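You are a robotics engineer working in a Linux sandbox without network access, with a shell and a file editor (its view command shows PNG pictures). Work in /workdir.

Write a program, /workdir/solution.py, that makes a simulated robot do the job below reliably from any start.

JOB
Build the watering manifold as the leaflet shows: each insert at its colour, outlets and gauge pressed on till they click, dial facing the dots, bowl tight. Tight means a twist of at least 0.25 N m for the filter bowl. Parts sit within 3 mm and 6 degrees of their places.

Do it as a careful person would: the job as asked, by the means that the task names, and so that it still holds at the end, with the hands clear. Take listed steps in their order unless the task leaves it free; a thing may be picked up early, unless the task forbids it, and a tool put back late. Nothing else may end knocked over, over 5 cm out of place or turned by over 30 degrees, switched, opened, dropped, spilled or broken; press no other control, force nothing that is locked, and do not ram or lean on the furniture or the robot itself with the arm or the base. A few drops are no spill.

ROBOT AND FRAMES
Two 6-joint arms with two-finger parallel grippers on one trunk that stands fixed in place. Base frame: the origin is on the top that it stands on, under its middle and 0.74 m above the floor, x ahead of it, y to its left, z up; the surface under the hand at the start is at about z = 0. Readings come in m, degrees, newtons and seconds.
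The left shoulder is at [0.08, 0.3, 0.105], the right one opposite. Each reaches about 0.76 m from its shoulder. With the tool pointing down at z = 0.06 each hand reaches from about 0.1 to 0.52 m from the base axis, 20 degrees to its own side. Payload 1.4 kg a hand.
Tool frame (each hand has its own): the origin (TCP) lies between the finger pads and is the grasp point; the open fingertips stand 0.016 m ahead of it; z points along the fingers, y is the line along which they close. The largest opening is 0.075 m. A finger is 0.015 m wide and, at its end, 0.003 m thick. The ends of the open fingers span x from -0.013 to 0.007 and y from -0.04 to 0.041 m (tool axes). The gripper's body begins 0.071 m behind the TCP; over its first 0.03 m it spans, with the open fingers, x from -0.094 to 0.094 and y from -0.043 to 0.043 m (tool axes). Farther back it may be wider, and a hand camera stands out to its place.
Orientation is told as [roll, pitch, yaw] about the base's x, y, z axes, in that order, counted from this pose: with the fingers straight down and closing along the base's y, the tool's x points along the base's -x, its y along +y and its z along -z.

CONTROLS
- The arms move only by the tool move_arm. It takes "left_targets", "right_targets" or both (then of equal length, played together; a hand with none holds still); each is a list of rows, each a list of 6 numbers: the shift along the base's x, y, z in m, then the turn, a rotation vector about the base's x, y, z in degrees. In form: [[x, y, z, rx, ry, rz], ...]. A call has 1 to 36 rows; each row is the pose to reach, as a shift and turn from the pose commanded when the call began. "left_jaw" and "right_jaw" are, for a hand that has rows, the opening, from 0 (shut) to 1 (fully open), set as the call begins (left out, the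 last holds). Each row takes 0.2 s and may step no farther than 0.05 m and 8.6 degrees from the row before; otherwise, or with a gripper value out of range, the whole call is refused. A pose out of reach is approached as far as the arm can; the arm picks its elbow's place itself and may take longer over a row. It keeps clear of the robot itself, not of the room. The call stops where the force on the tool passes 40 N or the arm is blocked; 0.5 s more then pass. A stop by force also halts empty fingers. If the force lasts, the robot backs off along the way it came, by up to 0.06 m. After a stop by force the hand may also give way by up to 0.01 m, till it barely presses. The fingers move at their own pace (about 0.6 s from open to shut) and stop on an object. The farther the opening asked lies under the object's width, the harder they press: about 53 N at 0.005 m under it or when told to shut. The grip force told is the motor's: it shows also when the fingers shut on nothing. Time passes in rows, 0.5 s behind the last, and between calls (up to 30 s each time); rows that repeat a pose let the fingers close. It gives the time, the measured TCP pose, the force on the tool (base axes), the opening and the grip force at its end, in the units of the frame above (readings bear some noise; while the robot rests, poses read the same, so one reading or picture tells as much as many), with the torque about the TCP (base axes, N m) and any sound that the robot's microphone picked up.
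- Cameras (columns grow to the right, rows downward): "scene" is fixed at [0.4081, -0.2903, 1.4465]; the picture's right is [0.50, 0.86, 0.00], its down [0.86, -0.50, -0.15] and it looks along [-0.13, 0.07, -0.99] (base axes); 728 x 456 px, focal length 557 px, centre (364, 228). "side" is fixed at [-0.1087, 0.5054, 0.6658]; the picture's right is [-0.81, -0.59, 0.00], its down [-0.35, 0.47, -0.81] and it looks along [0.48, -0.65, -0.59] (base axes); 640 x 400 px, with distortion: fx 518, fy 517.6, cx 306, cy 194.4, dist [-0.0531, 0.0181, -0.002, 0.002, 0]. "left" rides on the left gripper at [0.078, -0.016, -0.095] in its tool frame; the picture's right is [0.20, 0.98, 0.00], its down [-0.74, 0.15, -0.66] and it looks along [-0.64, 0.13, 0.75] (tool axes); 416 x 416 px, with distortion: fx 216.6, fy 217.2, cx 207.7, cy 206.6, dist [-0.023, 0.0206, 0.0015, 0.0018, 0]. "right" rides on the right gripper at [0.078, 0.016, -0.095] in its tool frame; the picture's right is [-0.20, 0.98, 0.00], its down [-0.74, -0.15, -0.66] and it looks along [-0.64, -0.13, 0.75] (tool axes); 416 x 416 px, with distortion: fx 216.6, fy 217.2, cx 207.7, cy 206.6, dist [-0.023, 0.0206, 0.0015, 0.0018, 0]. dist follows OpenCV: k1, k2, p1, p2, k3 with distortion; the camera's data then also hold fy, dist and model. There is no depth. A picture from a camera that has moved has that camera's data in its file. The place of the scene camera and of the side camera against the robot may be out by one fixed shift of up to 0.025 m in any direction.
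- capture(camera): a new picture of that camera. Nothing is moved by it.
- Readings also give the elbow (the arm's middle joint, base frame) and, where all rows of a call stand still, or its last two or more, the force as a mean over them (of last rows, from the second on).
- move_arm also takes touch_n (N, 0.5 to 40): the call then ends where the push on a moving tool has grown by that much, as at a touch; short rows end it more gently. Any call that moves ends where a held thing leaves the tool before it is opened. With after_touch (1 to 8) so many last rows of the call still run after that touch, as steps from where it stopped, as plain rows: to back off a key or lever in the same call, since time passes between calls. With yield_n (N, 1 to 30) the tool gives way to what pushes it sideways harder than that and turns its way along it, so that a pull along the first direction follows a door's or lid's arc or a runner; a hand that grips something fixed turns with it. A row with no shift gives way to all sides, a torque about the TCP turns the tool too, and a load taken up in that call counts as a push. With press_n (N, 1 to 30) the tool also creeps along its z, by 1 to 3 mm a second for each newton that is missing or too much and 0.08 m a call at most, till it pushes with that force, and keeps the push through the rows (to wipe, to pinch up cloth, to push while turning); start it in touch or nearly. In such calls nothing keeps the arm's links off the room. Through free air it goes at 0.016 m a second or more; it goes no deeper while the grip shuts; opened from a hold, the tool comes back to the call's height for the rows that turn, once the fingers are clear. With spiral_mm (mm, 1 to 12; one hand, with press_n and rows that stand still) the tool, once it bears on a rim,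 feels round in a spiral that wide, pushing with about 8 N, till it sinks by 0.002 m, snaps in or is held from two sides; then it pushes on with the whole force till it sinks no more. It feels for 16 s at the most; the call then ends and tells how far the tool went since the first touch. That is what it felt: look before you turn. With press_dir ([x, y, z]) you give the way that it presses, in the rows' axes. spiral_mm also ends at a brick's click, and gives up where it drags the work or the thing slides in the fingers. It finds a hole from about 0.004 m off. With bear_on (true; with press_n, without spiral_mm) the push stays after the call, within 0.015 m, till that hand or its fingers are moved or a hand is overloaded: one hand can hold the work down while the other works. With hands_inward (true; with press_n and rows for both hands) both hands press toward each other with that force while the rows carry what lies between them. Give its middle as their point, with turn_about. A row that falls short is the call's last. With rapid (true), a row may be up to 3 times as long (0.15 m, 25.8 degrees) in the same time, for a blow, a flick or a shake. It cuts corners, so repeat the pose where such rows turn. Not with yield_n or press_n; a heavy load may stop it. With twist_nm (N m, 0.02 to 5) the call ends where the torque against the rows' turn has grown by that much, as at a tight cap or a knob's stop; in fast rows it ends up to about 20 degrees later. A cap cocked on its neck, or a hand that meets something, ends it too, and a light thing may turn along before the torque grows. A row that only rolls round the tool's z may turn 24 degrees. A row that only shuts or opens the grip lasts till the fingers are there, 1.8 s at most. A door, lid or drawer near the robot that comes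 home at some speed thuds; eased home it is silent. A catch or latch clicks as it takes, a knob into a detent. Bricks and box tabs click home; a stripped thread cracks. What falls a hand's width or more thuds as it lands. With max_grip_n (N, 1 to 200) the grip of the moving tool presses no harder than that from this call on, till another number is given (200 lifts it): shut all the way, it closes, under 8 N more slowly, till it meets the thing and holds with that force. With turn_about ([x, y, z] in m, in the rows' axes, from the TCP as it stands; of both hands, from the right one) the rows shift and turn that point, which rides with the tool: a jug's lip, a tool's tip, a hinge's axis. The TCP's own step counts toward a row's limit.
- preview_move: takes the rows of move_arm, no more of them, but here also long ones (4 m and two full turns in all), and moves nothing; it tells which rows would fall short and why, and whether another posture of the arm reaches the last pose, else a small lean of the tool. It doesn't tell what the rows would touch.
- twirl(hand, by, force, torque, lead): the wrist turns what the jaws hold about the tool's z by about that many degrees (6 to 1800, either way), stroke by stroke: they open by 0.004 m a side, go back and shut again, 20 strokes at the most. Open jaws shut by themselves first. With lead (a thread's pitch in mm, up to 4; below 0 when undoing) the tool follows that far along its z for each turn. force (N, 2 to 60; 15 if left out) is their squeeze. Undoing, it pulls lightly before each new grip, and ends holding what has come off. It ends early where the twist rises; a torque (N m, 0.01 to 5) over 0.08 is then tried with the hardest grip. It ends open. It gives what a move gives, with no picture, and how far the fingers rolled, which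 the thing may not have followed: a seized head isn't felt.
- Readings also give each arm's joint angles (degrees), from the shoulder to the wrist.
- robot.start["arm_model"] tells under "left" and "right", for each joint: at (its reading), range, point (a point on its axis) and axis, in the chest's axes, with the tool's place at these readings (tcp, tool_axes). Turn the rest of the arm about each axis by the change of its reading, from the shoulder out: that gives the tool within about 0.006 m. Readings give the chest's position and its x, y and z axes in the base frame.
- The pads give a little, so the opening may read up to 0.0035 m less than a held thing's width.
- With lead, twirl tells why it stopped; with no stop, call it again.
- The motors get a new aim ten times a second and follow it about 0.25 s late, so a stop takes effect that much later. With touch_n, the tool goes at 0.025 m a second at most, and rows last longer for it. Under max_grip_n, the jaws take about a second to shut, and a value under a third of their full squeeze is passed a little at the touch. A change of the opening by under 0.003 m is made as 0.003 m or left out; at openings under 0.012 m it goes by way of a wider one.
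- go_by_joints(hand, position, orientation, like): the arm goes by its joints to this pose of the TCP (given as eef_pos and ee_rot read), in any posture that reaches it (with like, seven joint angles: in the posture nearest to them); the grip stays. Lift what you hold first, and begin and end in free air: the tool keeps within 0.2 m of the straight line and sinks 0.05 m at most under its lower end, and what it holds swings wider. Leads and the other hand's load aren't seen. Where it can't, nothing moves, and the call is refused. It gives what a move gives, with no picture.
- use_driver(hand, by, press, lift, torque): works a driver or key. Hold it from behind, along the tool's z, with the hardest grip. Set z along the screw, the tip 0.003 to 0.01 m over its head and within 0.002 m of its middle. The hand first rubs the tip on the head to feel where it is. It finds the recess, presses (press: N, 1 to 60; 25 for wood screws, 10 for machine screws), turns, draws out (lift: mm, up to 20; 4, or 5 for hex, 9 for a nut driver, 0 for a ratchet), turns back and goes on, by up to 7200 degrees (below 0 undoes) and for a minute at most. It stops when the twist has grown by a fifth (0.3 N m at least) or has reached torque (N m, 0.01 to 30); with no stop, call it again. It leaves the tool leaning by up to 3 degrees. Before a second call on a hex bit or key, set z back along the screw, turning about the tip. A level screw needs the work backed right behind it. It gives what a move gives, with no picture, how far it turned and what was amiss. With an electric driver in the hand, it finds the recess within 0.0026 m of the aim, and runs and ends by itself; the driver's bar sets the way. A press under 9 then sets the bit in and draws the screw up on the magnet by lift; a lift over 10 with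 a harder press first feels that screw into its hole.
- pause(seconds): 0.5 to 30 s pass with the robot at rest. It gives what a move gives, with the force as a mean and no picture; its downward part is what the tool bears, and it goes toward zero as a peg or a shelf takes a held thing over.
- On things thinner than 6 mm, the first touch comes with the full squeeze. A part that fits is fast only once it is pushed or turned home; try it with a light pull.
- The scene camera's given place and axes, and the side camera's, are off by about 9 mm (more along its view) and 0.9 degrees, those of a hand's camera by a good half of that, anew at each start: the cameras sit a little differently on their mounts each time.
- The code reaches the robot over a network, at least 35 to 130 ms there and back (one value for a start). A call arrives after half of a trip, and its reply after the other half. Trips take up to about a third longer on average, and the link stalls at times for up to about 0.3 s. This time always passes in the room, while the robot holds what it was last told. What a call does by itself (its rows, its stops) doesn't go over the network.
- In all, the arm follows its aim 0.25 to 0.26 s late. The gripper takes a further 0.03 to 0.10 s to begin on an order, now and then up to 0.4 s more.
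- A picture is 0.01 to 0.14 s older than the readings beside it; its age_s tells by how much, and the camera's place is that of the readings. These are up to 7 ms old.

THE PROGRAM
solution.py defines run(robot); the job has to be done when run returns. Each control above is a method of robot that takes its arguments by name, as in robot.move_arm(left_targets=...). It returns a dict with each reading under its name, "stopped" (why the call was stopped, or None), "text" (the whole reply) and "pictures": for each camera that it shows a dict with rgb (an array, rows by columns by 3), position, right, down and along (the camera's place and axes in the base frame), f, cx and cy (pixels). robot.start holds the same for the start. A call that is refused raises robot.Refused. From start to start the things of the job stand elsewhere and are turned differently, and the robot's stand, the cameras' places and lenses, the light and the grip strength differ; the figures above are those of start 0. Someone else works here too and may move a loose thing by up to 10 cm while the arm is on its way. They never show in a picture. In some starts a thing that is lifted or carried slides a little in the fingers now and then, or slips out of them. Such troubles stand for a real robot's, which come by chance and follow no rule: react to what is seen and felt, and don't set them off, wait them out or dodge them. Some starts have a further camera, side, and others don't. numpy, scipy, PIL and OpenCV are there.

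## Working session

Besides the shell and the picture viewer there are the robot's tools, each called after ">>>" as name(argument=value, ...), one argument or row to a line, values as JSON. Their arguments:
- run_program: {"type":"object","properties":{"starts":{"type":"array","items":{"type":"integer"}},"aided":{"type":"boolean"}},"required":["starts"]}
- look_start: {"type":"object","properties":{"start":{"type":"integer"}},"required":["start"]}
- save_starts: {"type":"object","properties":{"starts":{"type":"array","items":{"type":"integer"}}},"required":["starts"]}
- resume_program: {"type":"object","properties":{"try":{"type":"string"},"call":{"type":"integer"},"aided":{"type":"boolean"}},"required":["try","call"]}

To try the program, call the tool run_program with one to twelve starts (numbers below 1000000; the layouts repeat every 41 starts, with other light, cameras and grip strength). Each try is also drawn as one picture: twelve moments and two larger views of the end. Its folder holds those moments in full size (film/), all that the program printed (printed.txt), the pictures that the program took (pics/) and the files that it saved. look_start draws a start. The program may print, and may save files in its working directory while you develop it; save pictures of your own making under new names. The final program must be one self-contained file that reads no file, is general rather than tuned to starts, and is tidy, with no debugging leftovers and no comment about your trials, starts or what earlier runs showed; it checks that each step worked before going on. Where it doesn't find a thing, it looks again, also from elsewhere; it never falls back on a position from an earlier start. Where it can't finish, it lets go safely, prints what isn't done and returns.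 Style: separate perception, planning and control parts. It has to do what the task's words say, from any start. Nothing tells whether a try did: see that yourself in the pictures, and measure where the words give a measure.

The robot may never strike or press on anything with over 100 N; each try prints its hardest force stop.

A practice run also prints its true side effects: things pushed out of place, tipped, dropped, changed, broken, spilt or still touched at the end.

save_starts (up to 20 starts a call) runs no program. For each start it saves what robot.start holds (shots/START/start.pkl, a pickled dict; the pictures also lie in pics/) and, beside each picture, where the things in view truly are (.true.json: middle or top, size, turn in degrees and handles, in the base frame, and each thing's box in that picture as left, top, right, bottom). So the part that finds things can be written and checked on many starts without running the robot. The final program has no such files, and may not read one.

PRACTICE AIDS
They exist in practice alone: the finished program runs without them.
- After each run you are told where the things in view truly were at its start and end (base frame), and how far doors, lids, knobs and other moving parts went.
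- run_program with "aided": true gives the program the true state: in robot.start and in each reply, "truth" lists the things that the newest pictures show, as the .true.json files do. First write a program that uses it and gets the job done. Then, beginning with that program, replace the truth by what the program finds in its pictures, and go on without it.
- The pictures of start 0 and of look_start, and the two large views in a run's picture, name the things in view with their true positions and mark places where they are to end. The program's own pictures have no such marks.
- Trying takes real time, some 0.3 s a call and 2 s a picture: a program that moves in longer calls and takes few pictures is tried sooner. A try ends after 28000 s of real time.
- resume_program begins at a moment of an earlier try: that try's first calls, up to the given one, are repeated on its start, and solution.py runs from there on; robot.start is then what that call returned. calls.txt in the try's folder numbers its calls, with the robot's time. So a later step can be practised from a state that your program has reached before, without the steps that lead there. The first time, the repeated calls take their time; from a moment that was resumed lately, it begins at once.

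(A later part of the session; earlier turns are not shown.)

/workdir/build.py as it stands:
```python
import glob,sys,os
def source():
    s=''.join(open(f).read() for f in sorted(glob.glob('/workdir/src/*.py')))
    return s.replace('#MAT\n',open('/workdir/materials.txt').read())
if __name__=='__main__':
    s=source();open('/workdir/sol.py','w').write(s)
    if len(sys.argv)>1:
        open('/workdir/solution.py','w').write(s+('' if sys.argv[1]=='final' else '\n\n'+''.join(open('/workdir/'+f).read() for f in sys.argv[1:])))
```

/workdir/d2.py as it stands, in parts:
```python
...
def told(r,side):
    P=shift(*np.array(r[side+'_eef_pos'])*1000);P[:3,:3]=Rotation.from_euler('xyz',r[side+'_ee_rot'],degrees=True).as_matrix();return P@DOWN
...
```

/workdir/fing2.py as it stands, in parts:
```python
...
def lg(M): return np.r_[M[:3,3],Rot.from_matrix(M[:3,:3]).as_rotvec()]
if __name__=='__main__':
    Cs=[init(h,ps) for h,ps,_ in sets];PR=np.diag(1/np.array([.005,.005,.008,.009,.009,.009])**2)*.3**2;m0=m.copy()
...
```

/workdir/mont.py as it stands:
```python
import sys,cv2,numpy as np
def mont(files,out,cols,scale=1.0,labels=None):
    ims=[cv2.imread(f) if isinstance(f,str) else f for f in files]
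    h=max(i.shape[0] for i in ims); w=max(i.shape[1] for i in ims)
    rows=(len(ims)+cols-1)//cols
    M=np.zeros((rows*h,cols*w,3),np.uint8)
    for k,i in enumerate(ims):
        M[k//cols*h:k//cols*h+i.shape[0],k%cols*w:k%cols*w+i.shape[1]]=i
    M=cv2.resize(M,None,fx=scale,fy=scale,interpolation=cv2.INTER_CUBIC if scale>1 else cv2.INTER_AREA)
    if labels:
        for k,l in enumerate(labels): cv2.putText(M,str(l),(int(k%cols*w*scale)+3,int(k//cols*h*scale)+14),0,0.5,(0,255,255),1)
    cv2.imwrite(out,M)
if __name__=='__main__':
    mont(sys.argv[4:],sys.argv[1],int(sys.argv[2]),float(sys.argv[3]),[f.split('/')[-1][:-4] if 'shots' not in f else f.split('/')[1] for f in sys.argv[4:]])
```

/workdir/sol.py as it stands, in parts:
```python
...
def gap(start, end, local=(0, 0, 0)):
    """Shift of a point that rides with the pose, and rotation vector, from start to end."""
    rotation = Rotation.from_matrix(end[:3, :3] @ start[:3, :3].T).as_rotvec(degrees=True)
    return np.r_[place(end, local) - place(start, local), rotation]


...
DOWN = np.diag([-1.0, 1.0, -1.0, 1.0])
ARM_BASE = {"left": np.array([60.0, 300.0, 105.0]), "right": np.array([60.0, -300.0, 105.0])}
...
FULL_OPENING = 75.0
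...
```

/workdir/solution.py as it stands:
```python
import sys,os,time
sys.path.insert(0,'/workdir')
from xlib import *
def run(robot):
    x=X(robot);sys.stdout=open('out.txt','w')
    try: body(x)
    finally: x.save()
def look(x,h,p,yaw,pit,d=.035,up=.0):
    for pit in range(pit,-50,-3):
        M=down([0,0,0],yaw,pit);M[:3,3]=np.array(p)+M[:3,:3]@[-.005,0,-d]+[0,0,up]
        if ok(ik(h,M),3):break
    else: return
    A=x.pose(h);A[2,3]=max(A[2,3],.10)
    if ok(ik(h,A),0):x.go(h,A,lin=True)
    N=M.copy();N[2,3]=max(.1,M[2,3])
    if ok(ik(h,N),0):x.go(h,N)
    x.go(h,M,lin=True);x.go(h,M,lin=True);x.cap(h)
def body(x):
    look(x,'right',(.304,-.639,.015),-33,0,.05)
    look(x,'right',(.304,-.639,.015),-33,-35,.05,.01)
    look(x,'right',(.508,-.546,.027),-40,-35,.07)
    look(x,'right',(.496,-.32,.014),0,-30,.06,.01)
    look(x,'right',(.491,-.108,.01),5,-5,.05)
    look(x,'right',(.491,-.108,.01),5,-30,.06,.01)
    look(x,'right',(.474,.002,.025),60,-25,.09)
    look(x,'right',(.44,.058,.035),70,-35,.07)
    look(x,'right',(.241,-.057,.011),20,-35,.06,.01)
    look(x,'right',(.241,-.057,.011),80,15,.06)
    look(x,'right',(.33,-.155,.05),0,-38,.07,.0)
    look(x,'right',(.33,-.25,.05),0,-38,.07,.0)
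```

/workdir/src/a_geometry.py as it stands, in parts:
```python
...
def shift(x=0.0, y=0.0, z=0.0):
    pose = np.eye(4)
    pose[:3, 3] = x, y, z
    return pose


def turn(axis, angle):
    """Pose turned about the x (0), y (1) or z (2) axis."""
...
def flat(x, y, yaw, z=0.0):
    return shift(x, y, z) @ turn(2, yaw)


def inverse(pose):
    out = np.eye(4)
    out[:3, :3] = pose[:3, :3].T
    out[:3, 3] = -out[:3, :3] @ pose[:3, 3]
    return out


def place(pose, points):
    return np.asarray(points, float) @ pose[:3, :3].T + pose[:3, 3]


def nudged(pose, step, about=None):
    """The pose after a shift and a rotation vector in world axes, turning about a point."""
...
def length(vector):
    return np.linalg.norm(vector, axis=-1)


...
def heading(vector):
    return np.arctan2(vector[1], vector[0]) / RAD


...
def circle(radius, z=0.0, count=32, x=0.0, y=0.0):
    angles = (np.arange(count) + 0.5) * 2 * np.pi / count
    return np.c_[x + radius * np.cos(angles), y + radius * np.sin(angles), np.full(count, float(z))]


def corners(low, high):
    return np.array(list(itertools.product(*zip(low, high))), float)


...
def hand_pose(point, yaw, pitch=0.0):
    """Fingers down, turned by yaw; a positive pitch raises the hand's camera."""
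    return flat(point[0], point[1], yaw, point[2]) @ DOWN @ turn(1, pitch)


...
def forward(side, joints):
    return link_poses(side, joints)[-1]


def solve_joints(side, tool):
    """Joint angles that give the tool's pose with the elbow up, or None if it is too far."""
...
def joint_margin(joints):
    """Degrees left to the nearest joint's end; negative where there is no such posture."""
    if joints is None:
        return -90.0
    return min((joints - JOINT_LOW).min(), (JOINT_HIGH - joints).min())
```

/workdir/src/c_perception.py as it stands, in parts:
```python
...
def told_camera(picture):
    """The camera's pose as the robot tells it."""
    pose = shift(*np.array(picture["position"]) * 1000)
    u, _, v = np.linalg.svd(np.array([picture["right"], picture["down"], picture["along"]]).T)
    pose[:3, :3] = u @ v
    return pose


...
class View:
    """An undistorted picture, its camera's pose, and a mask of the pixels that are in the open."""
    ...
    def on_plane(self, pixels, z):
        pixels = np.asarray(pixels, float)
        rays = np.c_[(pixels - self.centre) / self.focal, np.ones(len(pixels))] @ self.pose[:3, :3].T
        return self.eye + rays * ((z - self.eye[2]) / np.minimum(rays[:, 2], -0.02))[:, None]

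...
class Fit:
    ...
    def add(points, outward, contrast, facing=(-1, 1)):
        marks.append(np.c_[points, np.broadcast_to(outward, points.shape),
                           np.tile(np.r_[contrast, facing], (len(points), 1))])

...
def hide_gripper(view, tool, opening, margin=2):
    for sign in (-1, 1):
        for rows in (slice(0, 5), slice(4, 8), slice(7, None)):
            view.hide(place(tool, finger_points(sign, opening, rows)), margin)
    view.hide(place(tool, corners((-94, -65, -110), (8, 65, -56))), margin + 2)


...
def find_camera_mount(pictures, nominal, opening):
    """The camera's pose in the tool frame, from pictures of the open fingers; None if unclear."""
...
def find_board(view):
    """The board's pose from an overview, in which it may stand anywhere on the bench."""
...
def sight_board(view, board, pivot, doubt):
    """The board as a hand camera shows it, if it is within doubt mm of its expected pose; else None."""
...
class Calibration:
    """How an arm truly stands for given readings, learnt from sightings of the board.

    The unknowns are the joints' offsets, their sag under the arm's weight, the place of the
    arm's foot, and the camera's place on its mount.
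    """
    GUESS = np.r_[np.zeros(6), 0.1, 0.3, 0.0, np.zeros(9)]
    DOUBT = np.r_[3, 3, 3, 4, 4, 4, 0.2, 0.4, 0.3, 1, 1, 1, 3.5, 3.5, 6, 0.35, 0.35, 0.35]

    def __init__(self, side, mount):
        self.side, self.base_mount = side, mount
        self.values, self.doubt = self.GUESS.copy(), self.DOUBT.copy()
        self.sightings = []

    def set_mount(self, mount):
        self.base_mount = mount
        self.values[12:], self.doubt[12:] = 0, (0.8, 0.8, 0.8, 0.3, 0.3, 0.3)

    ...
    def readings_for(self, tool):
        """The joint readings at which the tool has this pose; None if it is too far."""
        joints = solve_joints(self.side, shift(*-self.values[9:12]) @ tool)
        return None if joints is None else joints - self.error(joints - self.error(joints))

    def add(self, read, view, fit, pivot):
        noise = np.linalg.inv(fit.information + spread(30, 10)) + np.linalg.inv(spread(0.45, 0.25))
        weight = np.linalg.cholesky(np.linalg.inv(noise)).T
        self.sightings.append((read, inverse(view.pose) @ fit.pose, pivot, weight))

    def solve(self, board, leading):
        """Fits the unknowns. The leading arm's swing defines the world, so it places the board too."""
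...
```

```bash
cd /workdir
python3 - <<'EOF'
import re
s=open('/workdir/src/c_perception.py').read()
s=s.replace("GUESS = np.r_[np.zeros(6), 0.1, 0.3, 0.0, np.zeros(9)]","GUESS = np.r_[np.zeros(6), 0.2, 1.0, 0.4, np.zeros(9)]")
s=s.replace("0.2, 0.4, 0.3, 1, 1, 1, 3.5","0.2, 0.4, 0.3, 10, 10, 1.5, 3.5")
open('/workdir/src/c_perception.py','w').write(s)
EOF
cat > src/e_control.py <<'EOF'


# ======================================================================================
# Control
# ======================================================================================

PLAY = np.array([0.3, 0.6, 0.6, 0.4, 0.45, 0.4])    # how far each joint trails its command
BACKLASH = 0.16                                     # of the swing joint, unseen by its reading
ROW_SHIFT, ROW_TURN, CALL_ROWS = 42.0, 7.5, 36


def told_tool(reply, side):
    pose = shift(*np.array(reply[f"{side}_eef_pos"]) * 1000)
    pose[:3, :3] = Rotation.from_euler("xyz", reply[f"{side}_ee_rot"], degrees=True).as_matrix()
    return pose @ DOWN


class Arm:
    """One arm with its hand and camera. Poses are true ones, by way of the calibration."""

    def __init__(self, robot, side):
        self.robot, self.side = robot, side
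        self.read, self.lag, self.slack = None, np.zeros(6), 0.0
        self.note(robot.start)
        picture = robot.start["pictures"][side]
        self.calibration = Calibration(side, inverse(told_tool(robot.start, side)) @ told_camera(picture))

    def note(self, reply):
        read = solve_joints(self.side, told_tool(reply, self.side))
        if read is None:
            swing, shoulder, _, elbow, wrist, bend, roll = reply[f"{self.side}_joint angles"]
            sign = 1 if self.side == "right" else -1
            read = np.array([sign * swing, shoulder, elbow, wrist, sign * (bend - 90), sign * roll])
        if self.read is not None:
            self.slack = np.clip(self.slack - (read[0] - self.read[0]), -BACKLASH, BACKLASH)
        self.read, self.reply = read, reply
        self.opening = reply[f"{self.side}_opening"] * 1000
        self.force = np.array(reply[f"{self.side}_contact_force"])
        return reply

    @property
    def joints(self):
        return self.read + (self.slack, 0, 0, 0, 0, 0)

    @property
    def tool(self):
        return self.calibration.tool(self.joints)

    def joints_for(self, tool):
        return self.calibration.readings_for(tool)

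    def send(self, rows, jaw=None, **options):
        """Plays rows of shifts (mm) and turns, counted from the commanded pose."""
        arguments = {f"{self.side}_targets": (np.array(rows, float) * (0.001, 0.001, 0.001, 1, 1, 1)).tolist()}
        if jaw is not None:
            arguments[f"{self.side}_jaw"] = float(np.clip(jaw / FULL_OPENING, 0, 1))
        return self.note(self.robot.move_arm(**arguments, **options))

    def follow(self, path, lead=1.0, **options):
        """Runs the joints through the path, leading each by its play. False if it was stopped."""
        path, lag, last = list(path), self.lag, self.joints
        aims = [self.read - lag]
        for joints in path:
            step = np.abs(joints - last) > 0.03
            way = np.sign(joints - last)
            lag = np.where(step, -way * np.maximum(PLAY * lead, -way * lag), lag)
            slack = -BACKLASH * way[0] if step[0] else self.slack
            aims.append(joints - lag - (slack, 0, 0, 0, 0, 0))
            last = np.where(step, joints, last)
        poses = [forward(self.side, aim) for aim in self.paced(aims)]
        while len(poses) > 1:
            reply = self.send([gap(poses[0], pose) for pose in poses[1:CALL_ROWS + 1]], **options)
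            poses = poses[CALL_ROWS:]
            if reply["stopped"] or any("out of reach" in key for key in reply):
                self.lag = np.zeros(6)
                return False
        self.lag = np.clip(self.read - aims[-1], -1.5 * PLAY, 1.5 * PLAY)
        return True

    def paced(self, aims):
        """The aims, with as many in between as the limits of a row ask for."""
        paced = [aims[0]]
        for start, end in zip(aims, aims[1:]):
            for count in itertools.count(1):
                steps = np.linspace(start, end, count + 1)
                poses = [forward(self.side, step) for step in steps]
                gaps = np.array([gap(a, b) for a, b in zip(poses, poses[1:])])
                if length(gaps[:, :3]).max() < ROW_SHIFT and length(gaps[:, 3:]).max() < ROW_TURN:
                    break
            paced += list(steps[1:])
        return paced

    def line(self, goal, step=15.0, **options):
        """Moves the tool straight to the goal. False if it was stopped or can't get there."""
        start = self.tool
        way = gap(start, goal)
        count = int(max(length(way[:3]) / step, length(way[3:]) / 6)) + 1
        path = [self.joints_for(nudged(start, way * k / count)) for k in range(1, count + 1)]
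        return all(joints is not None for joints in path) and self.follow(path, **options)

    def settle(self, goal, within=0.6, point=(0, 0, 0), tries=5):
        """Corrects the pose until a point of the tool is within so many mm of its goal."""
        for _ in range(tries):
            miss = gap(self.tool, goal, point)
            if length(miss[:3] * (1, 1, 0.6)) < within and length(miss[3:]) < max(0.8, within / 2):
                return True
            self.line(goal, lead=0.8)
        return False

    def grip(self, opening, **options):
        self.send([np.zeros(6)] * 2, opening, **options)
        return self.opening

    def look(self):
        picture = self.robot.capture(camera=self.side)["pictures"][self.side]
        view = View(picture, self.tool @ self.calibration.mount)
        view.picture = picture
        hide_gripper(view, self.tool, self.opening)
        return view
EOF
cat > x0.py <<'EOF'
import sys,pickle,os,time
np.set_printoptions(precision=2,suppress=True,linewidth=170)
class Spy:
    def __init__(s,r): s.r=r;s.start=r.start;s.Refused=r.Refused;s.log=[];s.n=0;s.t=0
    def __getattr__(s,name):
        f=getattr(s.r,name)
        def g(**kw):
            out=f(**kw);s.n+=1;s.t=out.get('t',s.t)
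            s.log.append((name,kw,{k:v for k,v in out.items() if k not in('pictures',)}))
            if 'truth' in out and out['truth']: s.truth=out['truth']
            ex={k:v for k,v in out.items() if not k.startswith(('left_','right_','chest','right joints','left joints')) and k not in('text','truth','pictures','t') and v is not None}
            if ex: print('    #',s.n,name,ex)
            return out
        return g
def calibrate(robot,side='right',board=None,n=9):
    arm=Arm(robot,side);lead=board is None
    if lead:
        p=robot.start['pictures']['scene'];b=find_board(View(p,told_camera(p))).pose;board=flat(*b[:2,3],heading(b[:,0]))
    cal=arm.calibration;m=find_camera_mount([robot.start['pictures'][side]],cal.mount,arm.opening);print('mount',None if m is None else gap(cal.mount,m))
    if m is not None: cal.set_mount(m)
    rng=np.random.default_rng(1);C=[]
    for i in range(3000):
        aim=place(board,(rng.uniform(-200,80),-10,30));rad=heading(aim-ARM_BASE[side])
        T=hand_pose((0,0,0),rad+rng.uniform(-100,100),rng.uniform(-40,35))@turn(0,rng.uniform(-30,30))
        T[:3,3]=aim-place(T@cal.mount,np.array([0,-.3,1])*rng.uniform(170,290))
        q=arm.joints_for(T)
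        if joint_margin(q)>5 and place(T,np.vstack([corners((-94,-60,-70),(110,60,-100)),[[0,40,16],[0,-40,16]]]))[:,2].min()>125 and T[0,3]<480 and T[1,3]<60: C.append(q)
    C=np.array(C);first=np.argmin(np.abs(C[:,4])+np.abs(C[:,5])+np.abs(C[:,1:4].sum(1)-165));ch=[first];W=np.array([1.5,1,1,1,1.5,.6])
    while len(ch)<n: ch.append(np.argmax(np.min([length((C-C[c])*W) for c in ch],0)))
    order=[ch.pop(0)]
    while ch: k=min(ch,key=lambda c:length(C[c]-C[order[-1]]));ch.remove(k);order.append(k)
    for i,c in enumerate(order):
        mid=(arm.joints+C[c])/2
        for k in range(20):
            if min(forward(side,a+(b-a)*s)[2,3] for a,b in((arm.joints,mid),(mid,C[c])) for s in np.linspace(.2,1,5))>125:break
            mid=mid-(0,2,2,0,0,0)
        arm.follow([mid,C[c]]);v=arm.look();T=arm.tool;piv=v.on_plane([v.centre-(0,60)],30)[0]
        f=sight_board(v,board,piv,70 if len(cal.sightings)<1 else 25 if len(cal.sightings)<4 else 10)
        if f is None: print(i,'none');continue
        loc=place(inverse(board),piv);print(i,C[c].round(),f.support,gap(board,f.pose,loc));cal.add(arm.joints,v,f,loc);board=cal.solve(board,lead)
    print('cal',cal.values,board[:2,3],heading(board[:,0]),'t',robot.t)
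    return arm,board
def hop(arm,T,z=130):
    q=arm.joints_for(T);mid=(arm.joints+q)/2
    for k in range(30):
        if forward(arm.side,mid)[2,3]>z:break
        mid=mid-(0,2,2,0,0,0)
    return arm.follow([mid,q])
def run(robot):
    sys.stdout=open('out.txt','w',1);robot=Spy(robot)
    try: main(robot)
    except Exception:
        import traceback;print(traceback.format_exc())
    pickle.dump(robot.log,open('calls.pkl','wb'))
EOF
cat > x1.py <<'EOF'
def main(robot):
    arm,board=calibrate(robot);pickle.dump((arm.calibration,board,robot.n),open('cal.pkl','wb'))
    rng=np.random.default_rng(2);D=[]
    for X,yaw,pitch in((0,0,0),(-155,20,-10),(50,75,45)):
        P=place(board,(X,0,115));G=hand_pose(P,heading(P-ARM_BASE['right'])+yaw,pitch)
        if joint_margin(arm.joints_for(G))<2: print('skip',arm.joints_for(G));continue
        hop(arm,G)
        for i in range(9):
            H=shift(*rng.normal(size=3)*1.5)@G if i else G;s=''
            for k in range(5):
                q0=arm.read.copy();l0=arm.lag.copy();e=gap(arm.tool,H);s+=' %.2f/%.2f'%(length(e[:2]),abs(e[2]))
                if length(e[:3])<.3:break
                arm.line(H,lead=.8);D.append((X,q0,l0,arm.joints_for(H),arm.read.copy(),arm.lag.copy()))
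            print(X,s)
    pickle.dump(D,open('small.pkl','wb'))
EOF
python3 build.py x0.py x1.py && python3 -c "import solution"
```

```text
(no output)
```

>>> run_program(
  starts=[1,5,9],
  aided=true,
)

```text
start 1: the program ran to its end; ended at 29 s after 18 calls; force stops 0; side effects: none; picture: runs/009_start1/film.png
truly, at the start (base frame, m): blue flow insert middle [0.513, -0.472, 0.014], turned 49.0 degrees; yellow flow insert middle [0.496, -0.32, 0.014], turned -135.0 degrees; red flow insert middle [0.397, -0.519, 0.014], turned -115.0 degrees; white flow insert middle [0.492, -0.372, 0.014], turned 48.0 degrees; green flow insert middle [0.539, -0.399, 0.014], turned 149.0 degrees; filter screen middle [0.44, 0.058, 0.035], turned 151.0 degrees; seal ring middle [0.241, -0.057, 0.011], turned -85.0 degrees; barbed outlet middle [0.318, -0.57, 0.015], turned -53.0 degrees; barbed outlet middle [0.304, -0.639, 0.015], turned 57.0 degrees; barbed outlet middle [0.368, -0.584, 0.027], turned -93.0 degrees; barbed outlet middle [0.483, -0.651, 0.015], turned -102.0 degrees; barbed outlet middle [0.508, -0.546, 0.027], turned -123.0 degrees; filter bowl middle [0.474, 0.002, 0.025], turned 81.0 degrees; pressure gauge middle [0.491, -0.108, 0.01], turned 5.0 degrees; tool case middle [0.47, 0.22, 0.058], turned 179.0 degrees; insert strip middle [0.44, -0.44, 0.009], turned -90.0 degrees
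truly, at the end (base frame, m): blue flow insert middle [0.513, -0.472, 0.014], turned 49.0 degrees; yellow flow insert middle [0.496, -0.32, 0.014], turned -135.0 degrees; red flow insert middle [0.397, -0.519, 0.014], turned -115.0 degrees; white flow insert middle [0.492, -0.372, 0.014], turned 48.0 degrees; green flow insert middle [0.539, -0.399, 0.014], turned 149.0 degrees; filter screen middle [0.44, 0.058, 0.035], turned 151.0 degrees; seal ring middle [0.241, -0.057, 0.011], turned -85.0 degrees; barbed outlet middle [0.318, -0.57, 0.015], turned -53.0 degrees; barbed outlet middle [0.304, -0.639, 0.015], turned 57.0 degrees; barbed outlet middle [0.368, -0.584, 0.027], turned -93.0 degrees; barbed outlet middle [0.483, -0.651, 0.015], turned -102.0 degrees; barbed outlet middle [0.508, -0.546, 0.027], turned -123.0 degrees; filter bowl middle [0.474, 0.002, 0.025], turned 81.0 degrees; pressure gauge middle [0.491, -0.108, 0.01], turned 5.0 degrees; tool case middle [0.47, 0.22, 0.058], turned 179.0 degrees; ring rest middle [0.241, -0.057, 0.006], turned -85.0 degrees

start 5: the program ran to its end; ended at 30 s after 18 calls; force stops 0; side effects: none; picture: runs/009_start5/film.png
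truly, at the start (base frame, m): blue flow insert middle [0.526, -0.383, 0.014], turned 115.0 degrees; yellow flow insert middle [0.453, -0.2, 0.014], turned 158.0 degrees; red flow insert middle [0.527, -0.473, 0.014], turned -47.0 degrees; white flow insert middle [0.398, -0.337, 0.014], turned 134.0 degrees; green flow insert middle [0.507, -0.329, 0.014], turned -78.0 degrees; filter screen middle [0.235, -0.18, 0.035], turned -35.0 degrees; seal ring middle [0.306, 0.087, 0.011], turned -89.0 degrees; barbed outlet middle [0.208, -0.5, 0.015], turned -61.0 degrees; barbed outlet middle [0.252, -0.613, 0.015], turned 172.0 degrees; barbed outlet middle [0.339, -0.441, 0.027], turned -60.0 degrees; barbed outlet middle [0.309, -0.508, 0.027], turned -67.0 degrees; barbed outlet middle [0.412, -0.482, 0.027], turned -90.0 degrees; filter bowl middle [0.49, 0.116, 0.025], turned 10.0 degrees; pressure gauge middle [0.4, -0.104, 0.034], turned 79.0 degrees; tool case middle [0.47, 0.32, 0.058], turned 179.0 degrees; ring rest middle [0.306, 0.087, 0.006], turned -89.0 degrees
truly, at the end (base frame, m): blue flow insert middle [0.526, -0.383, 0.014], turned 115.0 degrees; yellow flow insert middle [0.453, -0.2, 0.014], turned 158.0 degrees; red flow insert middle [0.527, -0.473, 0.014], turned -47.0 degrees; white flow insert middle [0.398, -0.337, 0.014], turned 134.0 degrees; green flow insert middle [0.507, -0.329, 0.014], turned -78.0 degrees; filter screen middle [0.235, -0.18, 0.035], turned -35.0 degrees; seal ring middle [0.306, 0.087, 0.011], turned -89.0 degrees; barbed outlet middle [0.208, -0.5, 0.015], turned -61.0 degrees; barbed outlet middle [0.252, -0.613, 0.015], turned 172.0 degrees; barbed outlet middle [0.339, -0.441, 0.027], turned -60.0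 degrees; barbed outlet middle [0.309, -0.508, 0.027], turned -67.0 degrees; barbed outlet middle [0.412, -0.482, 0.027], turned -90.0 degrees; filter bowl middle [0.49, 0.116, 0.025], turned 10.0 degrees; pressure gauge middle [0.4, -0.104, 0.034], turned 79.0 degrees; tool case middle [0.47, 0.32, 0.058], turned 179.0 degrees; insert strip middle [0.44, -0.34, 0.009], turned -90.0 degrees

start 9: the program ran to its end; ended at 31 s after 18 calls; force stops 0; side effects: none; picture: runs/009_start9/film.png
truly, at the start (base frame, m): blue flow insert middle [0.444, -0.497, 0.014], turned 95.0 degrees; yellow flow insert middle [0.359, -0.339, 0.014], turned -31.0 degrees; red flow insert middle [0.436, -0.538, 0.008], turned 89.0 degrees; white flow insert middle [0.492, -0.535, 0.008], turned 85.0 degrees; green flow insert middle [0.39, -0.398, 0.02], turned -90.0 degrees; filter screen middle [0.469, -0.365, 0.035], turned 142.0 degrees; seal ring middle [0.164, -0.023, 0.011], turned -90.0 degrees; barbed outlet middle [0.127, -0.539, 0.027], turned -53.0 degrees; barbed outlet middle [0.213, -0.65, 0.015], turned -59.0 degrees; barbed outlet middle [0.302, -0.56, 0.015], turned 107.0 degrees; barbed outlet middle [0.546, -0.518, 0.015], turned -48.0 degrees; barbed outlet middle [0.376, -0.648, 0.015], turned 145.0 degrees; filter bowl middle [0.418, -0.115, 0.025], turned -166.0 degrees; pressure gauge middle [0.353, -0.207, 0.034], turned -41.0 degrees; tool case middle [0.42, 0.22, 0.058], turned 179.0 degrees; insert strip middle [0.39, -0.44, 0.009], turned -90.0 degrees
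truly, at the end (base frame, m): blue flow insert middle [0.444, -0.497, 0.014], turned 95.0 degrees; yellow flow insert middle [0.359, -0.339, 0.014], turned -31.0 degrees; red flow insert middle [0.436, -0.538, 0.008], turned 89.0 degrees; white flow insert middle [0.492, -0.535, 0.008], turned 85.0 degrees; green flow insert middle [0.39, -0.398, 0.02], turned -90.0 degrees; filter screen middle [0.469, -0.365, 0.035], turned 142.0 degrees; seal ring middle [0.164, -0.023, 0.011], turned -90.0 degrees; barbed outlet middle [0.127, -0.539, 0.027], turned -53.0 degrees; barbed outlet middle [0.213, -0.65, 0.015], turned -59.0 degrees; barbed outlet middle [0.302, -0.56, 0.015], turned 107.0 degrees; barbed outlet middle [0.546, -0.518, 0.015], turned -48.0 degrees; barbed outlet middle [0.376, -0.648, 0.015], turned 145.0 degrees; filter bowl middle [0.418, -0.115, 0.025], turned -166.0 degrees; pressure gauge middle [0.353, -0.207, 0.034], turned -41.0 degrees; tool case middle [0.42, 0.22, 0.058], turned 179.0 degrees; insert strip middle [0.39, -0.44, 0.009], turned -90.0 degrees
```

```bash
cd /workdir && cat runs/009_start1/out.txt; tail -n 22 runs/009_start5/out.txt | head -16;  grep -A3 -E "^(cal|mount)" runs/009_start9/out.txt
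```

```text
mount [-2.39  0.15  0.67 -0.59 -0.37 -0.05]
    # 2 capture {'taken': ''}
0 [ -3. -15. 110.  70.   5.  -0.] 316.0 [ -3.74 -22.03   6.63  -1.34  -2.7    2.  ]
    # 4 capture {'taken': ''}
1 [ 18.   8. 107.  78.  42. -38.] 186.0 [-7.07  1.46 -5.05  0.63  2.06 -0.43]
    # 6 capture {'taken': ''}
2 [ 56. -23. 127.  67.  37. -59.] 240.0 [ 1.22  1.8  -1.74  0.72  0.18  0.03]
    # 8 capture {'taken': ''}
3 [ -7. -41. 126.  67. -20. -92.] 167.0 [-2.6   1.09 -1.54  0.15  0.49  0.13]
    # 10 capture {'taken': ''}
4 [-56. -25. 122.  66. -30. -51.] 292.0 [ 2.35  0.03  0.49 -0.12  0.35  0.01]
    # 12 capture {'taken': ''}
5 [-42.   0. 104.  74. -22.  61.] 266.0 [ 1.75  0.34 -0.05 -0.1   0.51  0.12]
    # 14 capture {'taken': ''}
6 [ 16.  -5. 101.  81.  20. 112.] 299.0 [ 1.34 -0.58  0.31  0.27 -0.21 -0.16]
    # 16 capture {'taken': ''}
7 [ 64.  -1. 101.  83.  35. 100.] 208.0 [-1.58  0.19 -0.78  0.61  0.12 -0.02]
    # 18 capture {'taken': ''}
8 [ 33. -44. 130.  68.  26.  43.] 275.0 [-0.59 -0.6  -0.33  0.07 -0.42 -0.04]
cal [-0.   -0.09  0.56  2.63 -0.21  2.46  0.14  1.04  0.43  0.    0.   -0.01  1.03 -0.09 -1.23 -0.32  0.06  0.08] [ 328.3  -373.86] -90.16244797392258 t 28.6
Traceback (most recent call last):
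  File "solution.py", line 1006, in run
    try: main(robot)
         ~~~~^^^^^^^
  File "solution.py", line 1011, in main
    arm,board=calibrate(robot);pickle.dump((arm.calibration,board,robot.n),open('cal.pkl','wb'))
                               ~~~~~~~~~~~^^^^^^^^^^^^^^^^^^^^^^^^^^^^^^^^^^^^^^^^^^^^^^^^^^^^^^
_pickle.PicklingError: Can't pickle <class '<run_path>.Calibration'>: import of module '<run_path>' failed

    # 8 capture {'taken': ''}
3 [ 17. -25. 119.  70.  23. 113.] 236.0 [-0.27 -0.23 -1.49  0.56  0.58  0.16]
    # 10 capture {'taken': ''}
4 [70.  4. 97. 79. 35. 93.] 223.0 [ 0.73  2.56  0.01  1.3   0.58 -0.01]
    # 12 capture {'taken': ''}
5 [ 74.  -9. 119.  66.  41. -64.] 270.0 [-0.19  0.7  -1.93  0.28  1.52 -0.24]
    # 14 capture {'taken': ''}
6 [ 40.  -4.  99.  77.   9. -85.] 243.0 [1.02 0.27 0.28 0.06 0.56 0.16]
    # 16 capture {'taken': ''}
7 [  2. -10. 106.  77. -23. -96.] 268.0 [ 0.38  0.37  0.74 -0.03  0.02  0.15]
    # 18 capture {'taken': ''}
8 [-45. -30. 124.  70. -31. -54.] 257.0 [-1.12 -0.61  0.31 -1.03 -0.16  0.05]
cal [ 0.   -0.16  0.42  1.87  1.29 -0.06  0.32  0.88  0.27  0.    0.   -0.48  0.67  0.19 -1.36  0.12  0.08 -0.03] [ 332.73 -277.61] -90.19276019414994 t 30.2
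Traceback (most recent call last):
  File "solution.py", line 1006, in run
    try: main(robot)
mount [ 3.2   0.03  0.68  0.29  0.19 -0.56]
    # 2 capture {'taken': ''}
0 [ -8. -25. 116.  74.   6.   3.] 294.0 [ 5.52  4.97 -0.99  1.04  0.07 -1.33]
    # 4 capture {'taken': ''}
--
cal [-0.   -0.17  0.18 -0.55  0.81 -1.84  0.37  0.44  0.52  0.    0.    0.27  0.75  0.11 -0.92 -0.11  0.15 -0.01] [ 293.81 -377.65] -90.04608965909414 t 30.4
Traceback (most recent call last):
  File "solution.py", line 1006, in run
    try: main(robot)
```

```bash
cd /workdir && cat > build.py <<'EOF'
import glob,sys,os
def source():
    s=''.join(open(f).read() for f in sorted(glob.glob('/workdir/src/*.py')))
    return s.replace('#MAT\n',open('/workdir/materials.txt').read())
if __name__=='__main__':
    s=source();open('/workdir/sol.py','w').write(s)
    if len(sys.argv)>1:
        open('/workdir/solution.py','w').write(s if sys.argv[1]=='final' else "import sys\nsys.path.insert(0,'/workdir')\nfrom d2 import *\n"+''.join(open('/workdir/'+f).read() for f in sys.argv[1:]))
EOF
sed -i "s/'truth','pictures','t')/'truth','pictures','t','taken')/" x0.py
cat >> x1.py <<'EOF'
    arm.grip(10)
    for pitch in(0,-40,-48,-56,-64,34,40,46,52):
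        P=np.array([370,-150,70.]) if pitch<=0 else np.array([200,-560,70.]);rad=heading(P-ARM_BASE['right'])
        if pitch<=0: P=np.array([200,-590,70.]);rad=heading(P-ARM_BASE['right'])
        G=hand_pose(P,rad+(0 if pitch<=0 else -85),pitch)
        if joint_margin(arm.joints_for(G))<2: print('skip',pitch,arm.joints_for(G));continue
        hop(arm,shift(z=30)@G,120);arm.line(G);arm.settle(G,1)
        for z in np.arange(55,-6,-5.):
            H=shift(z=z-70)@G;arm.line(H);T=arm.tool
            if T[2,3]-z>4:break
            if z<32 and pitch in(0,-56):print('  z',z,gap(H,T),arm.force)
        print('pitch',pitch,'cmd',z,'z',T[2,3].round(1),gap(H,T),arm.force);arm.line(shift(z=30)@G)
EOF
python3 build.py x0.py x1.py
```

```text
(no output)
```

>>> run_program(
  starts=[1],
  aided=true,
)

```text
start 1: the program ran to its end; ended at 220 s after 228 calls; force stops 2, the hardest at 49 N; side effects: none; picture: runs/010_start1/film.png
truly, at the start (base frame, m): blue flow insert middle [0.513, -0.472, 0.014], turned 49.0 degrees; yellow flow insert middle [0.496, -0.32, 0.014], turned -135.0 degrees; red flow insert middle [0.397, -0.519, 0.014], turned -115.0 degrees; white flow insert middle [0.492, -0.372, 0.014], turned 48.0 degrees; green flow insert middle [0.539, -0.399, 0.014], turned 149.0 degrees; filter screen middle [0.44, 0.058, 0.035], turned 151.0 degrees; seal ring middle [0.241, -0.057, 0.011], turned -85.0 degrees; barbed outlet middle [0.318, -0.57, 0.015], turned -53.0 degrees; barbed outlet middle [0.304, -0.639, 0.015], turned 57.0 degrees; barbed outlet middle [0.368, -0.584, 0.027], turned -93.0 degrees; barbed outlet middle [0.483, -0.651, 0.015], turned -102.0 degrees; barbed outlet middle [0.508, -0.546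, 0.027], turned -123.0 degrees; filter bowl middle [0.474, 0.002, 0.025], turned 81.0 degrees; pressure gauge middle [0.491, -0.108, 0.01], turned 5.0 degrees; tool case middle [0.47, 0.22, 0.058], turned 179.0 degrees; insert strip middle [0.44, -0.44, 0.009], turned -90.0 degrees
truly, at the end (base frame, m): blue flow insert middle [0.513, -0.472, 0.014], turned 49.0 degrees; yellow flow insert middle [0.496, -0.32, 0.014], turned -135.0 degrees; red flow insert middle [0.397, -0.519, 0.014], turned -115.0 degrees; white flow insert middle [0.492, -0.372, 0.014], turned 48.0 degrees; green flow insert middle [0.539, -0.399, 0.014], turned 149.0 degrees; filter screen middle [0.44, 0.058, 0.035], turned 151.0 degrees; seal ring middle [0.241, -0.057, 0.011], turned -85.0 degrees; barbed outlet middle [0.318, -0.57, 0.015], turned -53.0 degrees; barbed outlet middle [0.304, -0.639, 0.015], turned 57.0 degrees; barbed outlet middle [0.368, -0.584, 0.027], turned -93.0 degrees; barbed outlet middle [0.483, -0.651, 0.015], turned -102.0 degrees; barbed outlet middle [0.508, -0.546, 0.027], turned -123.0 degrees; filter bowl middle [0.474, 0.002, 0.025], turned 81.0 degrees; pressure gauge middle [0.491, -0.108, 0.01], turned 5.0 degrees; tool case middle [0.47, 0.22, 0.058], turned 179.0 degrees; insert strip middle [0.44, -0.44, 0.009], turned -90.0 degrees
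```

```bash
cd /workdir && tail -n +11 runs/010_start1/out.txt
```

```text
cal [ 0.   -0.05  0.56  2.65 -0.22  2.59  0.17  1.    0.46  0.   -0.    0.02  1.01 -0.05 -1.25 -0.26  0.03  0.07] [ 328.17 -373.86] -90.22287227730354 t 28.6
0  2.86/2.75 2.20/0.16 1.04/0.24 0.30/0.12 0.80/0.21
0  0.66/0.48 1.36/0.41 1.30/0.98 1.16/0.35 0.12/0.50
0  4.46/1.87 2.07/0.27 1.50/0.63 1.37/0.59 1.08/0.45
0  4.40/1.65 1.21/2.05 1.58/1.04 2.29/0.44 2.12/0.23
0  0.96/1.25 0.95/1.18 0.45/0.41 1.39/0.42 0.38/1.06
0  1.71/1.36 0.24/0.00
0  1.93/1.59 2.13/0.91 1.38/1.40 0.66/0.06 1.28/0.52
0  2.14/2.01 0.37/0.75 1.95/0.98 0.50/0.95 0.42/0.03
0  1.82/1.13 2.55/1.13 1.17/0.90 1.25/0.61 1.22/0.38
-155  1.52/1.98 0.60/1.05 0.36/0.03 0.87/0.30 1.19/0.23
-155  2.32/3.73 0.33/0.21 1.15/0.95 0.70/0.44 0.88/0.24
-155  4.36/6.18 2.06/1.34 1.84/0.42 0.73/0.09 1.02/0.71
-155  4.20/3.08 1.58/1.21 0.48/0.15 1.15/0.09 1.50/0.16
-155  0.63/1.21 1.04/1.02 1.36/0.72 1.22/0.35 0.66/0.97
-155  0.41/1.81 1.13/1.74 0.99/0.77 0.52/0.27 0.73/0.52
-155  1.74/4.01 0.81/0.39 0.65/1.38 1.08/0.73 0.34/1.23
-155  2.46/3.70 0.25/1.10 1.44/0.43 1.22/0.66 1.19/0.43
-155  2.58/3.23 1.58/0.14 1.68/0.51 0.37/0.07 0.90/0.91
skip [ -1.52  31.64  86.53  90.77  34.15 -44.44]
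  z 30.0 [-0.05  0.25 -0.85 -0.23  0.14  0.17] [-0.6 -0.4  0.6]
  z 25.0 [-0.9   1.37 -0.83  0.31 -0.03 -0.01] [ 0.3  0.7 -0.2]
  z 20.0 [-0.73  0.31 -2.24  0.17  0.25 -0.22] [ 1.9 -3.8  4. ]
  z 15.0 [-0.43  0.51  2.49  0.35  0.1   0.17] [ 0.3 -1.9  6. ]
pitch 0 cmd 10.0 z 16.7 [-0.85  0.42  6.66  0.12  0.33  0.08] [ 2.1 -2.4 11. ]
pitch -40 cmd 10.0 z 16.4 [-0.3   1.01  6.37 -0.12 -0.06 -0.1 ] [-4.6 11.3 18.3]
pitch -48 cmd 10.0 z 15.6 [-0.82 -0.81  5.61 -0.39 -0.25 -0.12] [-5.4 10.  15.6]
  z 30.0 [ 0.16  1.65 -2.74  0.29  0.61  0.24] [0.1 0.6 1.6]
  z 25.0 [-0.95  1.92 -1.01  0.49  0.09  0.16] [-0.1  1.8  6.8]
  z 20.0 [-1.04  2.03  3.5   0.51  0.06  0.03] [-5.6  6.9 21.2]
    # 166 move_arm {'stopped': 'stopped in row 1 (right hand): the force on the tool passed its limit at 49 N (the readings are from after the stop); the commanded pose is now the measured one', 'stops so far': '1, the hardest at 49 N', 'stopped in row 1 (right hand)': 'the force on the tool passed its limit at 49 N (the readings are from after the stop); the commanded pose is now the measured one'}
pitch -56 cmd 15.0 z 23.3 [-0.47  2.32  8.26  0.8   0.15  0.3 ] [0.  0.6 3. ]
    # 167 move_arm {'stops so far': '1, the hardest at 49 N'}
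    # 168 move_arm {'stops so far': '1, the hardest at 49 N'}
    # 169 move_arm {'stops so far': '1, the hardest at 49 N'}
    # 170 move_arm {'stops so far': '1, the hardest at 49 N'}
    # 171 move_arm {'stops so far': '1, the hardest at 49 N'}
    # 172 move_arm {'stops so far': '1, the hardest at 49 N'}
    # 173 move_arm {'stops so far': '1, the hardest at 49 N'}
    # 174 move_arm {'stops so far': '1, the hardest at 49 N'}
    # 175 move_arm {'stops so far': '1, the hardest at 49 N'}
    # 176 move_arm {'stops so far': '1, the hardest at 49 N'}
    # 177 move_arm {'stopped': 'stopped in row 1 (right hand): the force on the tool passed its limit at 48 N (the readings are from after the stop); the commanded pose is now the measured one', 'stops so far': '2, the hardest at 49 N', 'stopped in row 1 (right hand)': 'the force on the tool passed its limit at 48 N (the readings are from after the stop); the commanded pose is now the measured one'}
pitch -64 cmd 35.0 z 43.4 [ 0.81  2.54  8.38  0.89 -0.16  0.78] [-0.9  2.1  3.7]
    # 178 move_arm {'stops so far': '2, the hardest at 49 N'}
    # 179 move_arm {'stops so far': '2, the hardest at 49 N'}
    # 180 move_arm {'stops so far': '2, the hardest at 49 N'}
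    # 181 move_arm {'stops so far': '2, the hardest at 49 N'}
    # 182 move_arm {'stops so far': '2, the hardest at 49 N'}
    # 183 move_arm {'stops so far': '2, the hardest at 49 N'}
    # 184 move_arm {'stops so far': '2, the hardest at 49 N'}
    # 185 move_arm {'stops so far': '2, the hardest at 49 N'}
    # 186 move_arm {'stops so far': '2, the hardest at 49 N'}
    # 187 move_arm {'stops so far': '2, the hardest at 49 N'}
    # 188 move_arm {'stops so far': '2, the hardest at 49 N'}
    # 189 move_arm {'stops so far': '2, the hardest at 49 N'}
    # 190 move_arm {'stops so far': '2, the hardest at 49 N'}
pitch 34 cmd 10.0 z 17.5 [ 1.23 -1.25  7.47 -0.19 -0.82 -0.2 ] [-4.1 -1.3  9. ]
    # 191 move_arm {'stops so far': '2, the hardest at 49 N'}
    # 192 move_arm {'stops so far': '2, the hardest at 49 N'}
    # 193 move_arm {'stops so far': '2, the hardest at 49 N'}
    # 194 move_arm {'stops so far': '2, the hardest at 49 N'}
    # 195 move_arm {'stops so far': '2, the hardest at 49 N'}
    # 196 move_arm {'stops so far': '2, the hardest at 49 N'}
    # 197 move_arm {'stops so far': '2, the hardest at 49 N'}
    # 198 move_arm {'stops so far': '2, the hardest at 49 N'}
    # 199 move_arm {'stops so far': '2, the hardest at 49 N'}
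    # 200 move_arm {'stops so far': '2, the hardest at 49 N'}
    # 201 move_arm {'stops so far': '2, the hardest at 49 N'}
    # 202 move_arm {'stops so far': '2, the hardest at 49 N'}
    # 203 move_arm {'stops so far': '2, the hardest at 49 N'}
    # 204 move_arm {'stops so far': '2, the hardest at 49 N'}
pitch 40 cmd 15.0 z 22.0 [-0.79  0.02  6.96  0.09 -0.04 -0.14] [-4.5 -1.2 11. ]
    # 205 move_arm {'stops so far': '2, the hardest at 49 N'}
    # 206 move_arm {'stops so far': '2, the hardest at 49 N'}
    # 207 move_arm {'stops so far': '2, the hardest at 49 N'}
    # 208 move_arm {'stops so far': '2, the hardest at 49 N'}
    # 209 move_arm {'stops so far': '2, the hardest at 49 N'}
    # 210 move_arm {'stops so far': '2, the hardest at 49 N'}
    # 211 move_arm {'stops so far': '2, the hardest at 49 N'}
    # 212 move_arm {'stops so far': '2, the hardest at 49 N'}
    # 213 move_arm {'stops so far': '2, the hardest at 49 N'}
    # 214 move_arm {'stops so far': '2, the hardest at 49 N'}
    # 215 move_arm {'stops so far': '2, the hardest at 49 N'}
    # 216 move_arm {'stops so far': '2, the hardest at 49 N'}
    # 217 move_arm {'stops so far': '2, the hardest at 49 N'}
pitch 46 cmd 25.0 z 32.9 [-0.08  0.52  7.94  0.   -0.05  0.  ] [-3.   1.2 10.8]
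    # 218 move_arm {'stops so far': '2, the hardest at 49 N'}
    # 219 move_arm {'stops so far': '2, the hardest at 49 N'}
    # 220 move_arm {'stops so far': '2, the hardest at 49 N'}
    # 221 move_arm {'stops so far': '2, the hardest at 49 N'}
    # 222 move_arm {'stops so far': '2, the hardest at 49 N'}
    # 223 move_arm {'stops so far': '2, the hardest at 49 N'}
    # 224 move_arm {'stops so far': '2, the hardest at 49 N'}
    # 225 move_arm {'stops so far': '2, the hardest at 49 N'}
    # 226 move_arm {'stops so far': '2, the hardest at 49 N'}
    # 227 move_arm {'stops so far': '2, the hardest at 49 N'}
pitch 52 cmd 35.0 z 43.4 [-0.37  0.49  8.41  0.03  0.03 -0.01] [-4.5 -3.3 11.3]
    # 228 move_arm {'stops so far': '2, the hardest at 49 N'}
```

```bash
cd /workdir && sed -i "s/'pictures','t','taken')/'pictures','t','taken','stops so far')/; s/not k.startswith(('left_',/not k.startswith(('stopped in','left_',/" x0.py
cat >> d2.py <<'EOF'
def plot(x,y,t,sc=60,w=300,h=200,line=False,c=None):
    im=np.full((h,w,3),255,np.uint8);x0,x1=np.min(x),np.max(x)+1e-9
    for k in(-1,0,1):cv2.line(im,(0,int(h/2-k*sc)),(w,int(h/2-k*sc)),(180,180,180))
    for yy,col in zip(np.atleast_2d(y),[(200,0,0),(0,0,220),(0,150,0)]):
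        P=np.c_[10+(w-20)*(np.array(x)-x0)/(x1-x0),h/2-sc*np.array(yy)].astype(np.int32)
        for p in P: cv2.circle(im,tuple(map(int,p)),2,col,-1)
        if line: cv2.polylines(im,[P],False,col)
    cv2.putText(im,t+' %.1f..%.1f'%(x0,x1),(3,12),0,.4,(0,0,0));cv2.rectangle(im,(0,0),(w-1,h-1),(0,0,0));return im
EOF
cat > t4.py <<'EOF'
from d2 import *
L=pickle.load(open('runs/010_start1/calls.pkl','rb'));C=told(start(1),'right');D=[]
for n,kw,r in L:
    if n=='move_arm':
        C=nudged(C,np.array(kw['right_targets'][-1])*(1000,1000,1000,1,1,1));D.append([solve_joints('right',C),solve_joints('right',told(r,'right'))])
D=np.array(D)[11:54];m=D[:,1].mean(0)
mont([plot(np.arange(len(D)),[D[:,0,j]-m[j],D[:,1,j]-m[j]],'J%d blue cmd, red read'%(j+1),70,800,300,True) for j in range(6)],'v/a.png',2)
EOF
python3 t4.py
```

```text
(no output)
```

View /workdir/v/a.png

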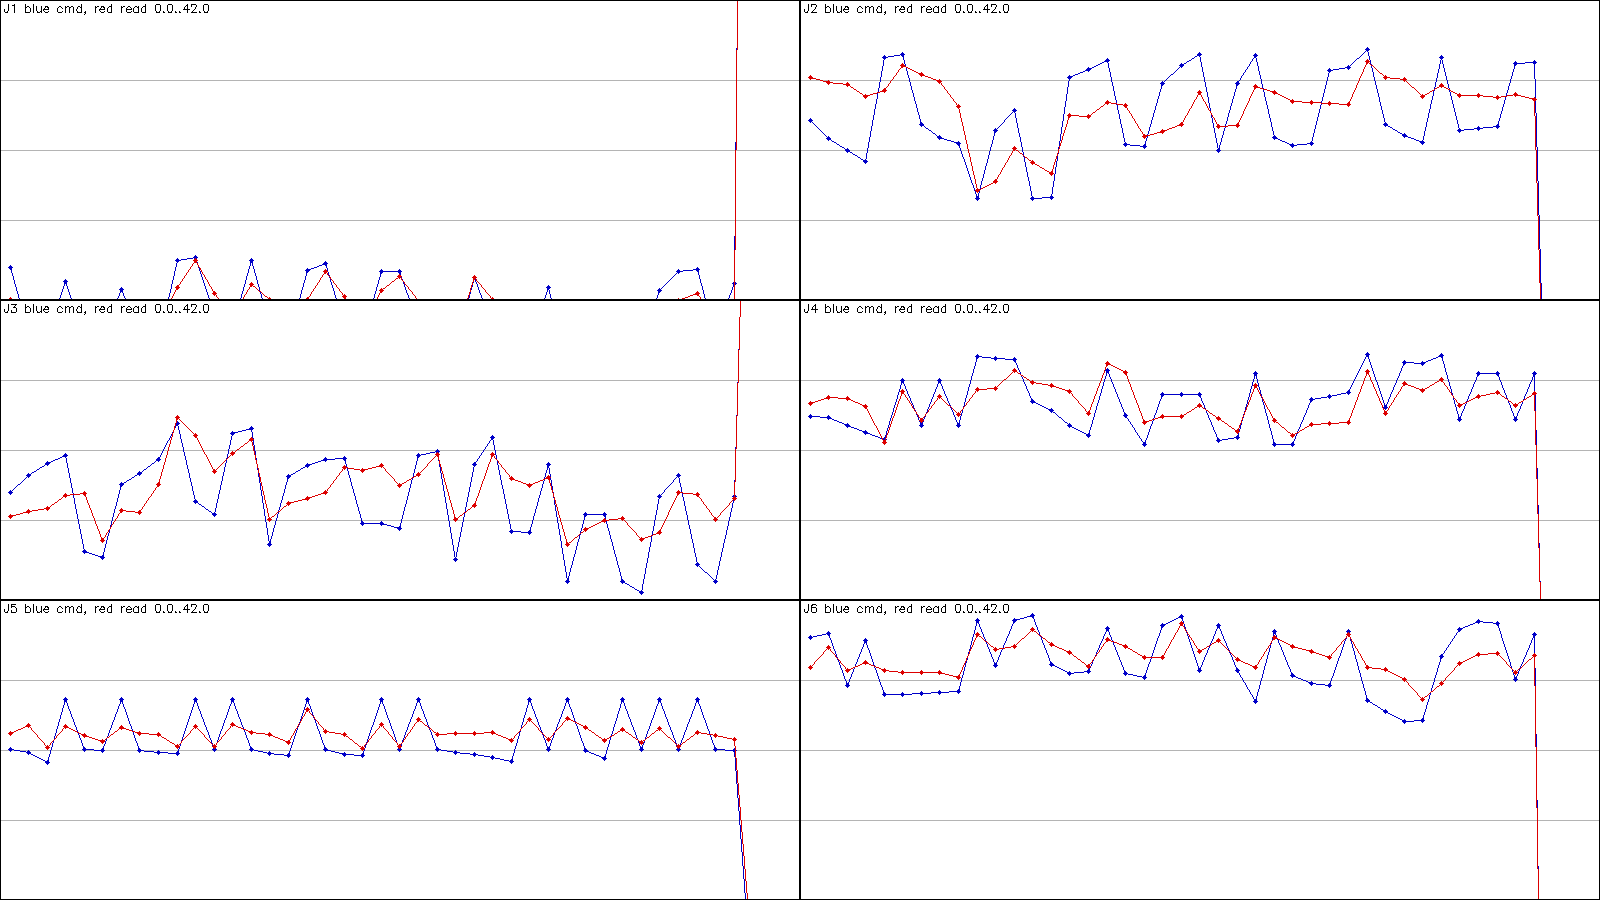

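```bash
cd /workdir && cat >> t4.py <<'EOF'
L=pickle.load(open('runs/010_start1/calls.pkl','rb'));C=told(start(1),'right');D=[]
for n,kw,r in L[:110]:
    if n=='move_arm':
        C=nudged(C,np.array(kw['right_targets'][-1])*(1000,1000,1000,1,1,1));D.append([solve_joints('right',C),solve_joints('right',told(r,'right'))])
D=np.array(D)[10:];drive=D[1:,0]-D[:-1,1];mv=np.diff(D[:,1],axis=0);dc=np.diff(D[:,0],axis=0);ok=np.abs(drive).max(1)<2
ims=[]
for j in range(6):
    x=np.r_[drive[ok,j],-1.5,1.5];y=np.r_[mv[ok,j],-1.5,1.5];big=np.r_[np.abs(dc[ok,j])>.4,0,0]>0
    ims.append(plot(x,[np.where(big,y,9),np.where(big,9,y)],'J%d move vs drive (red: small cmd change)'%(j+1),130,500,400))
mont(ims,'v/a.png',3)
EOF
python3 t4.py
```

```text
(no output)
```

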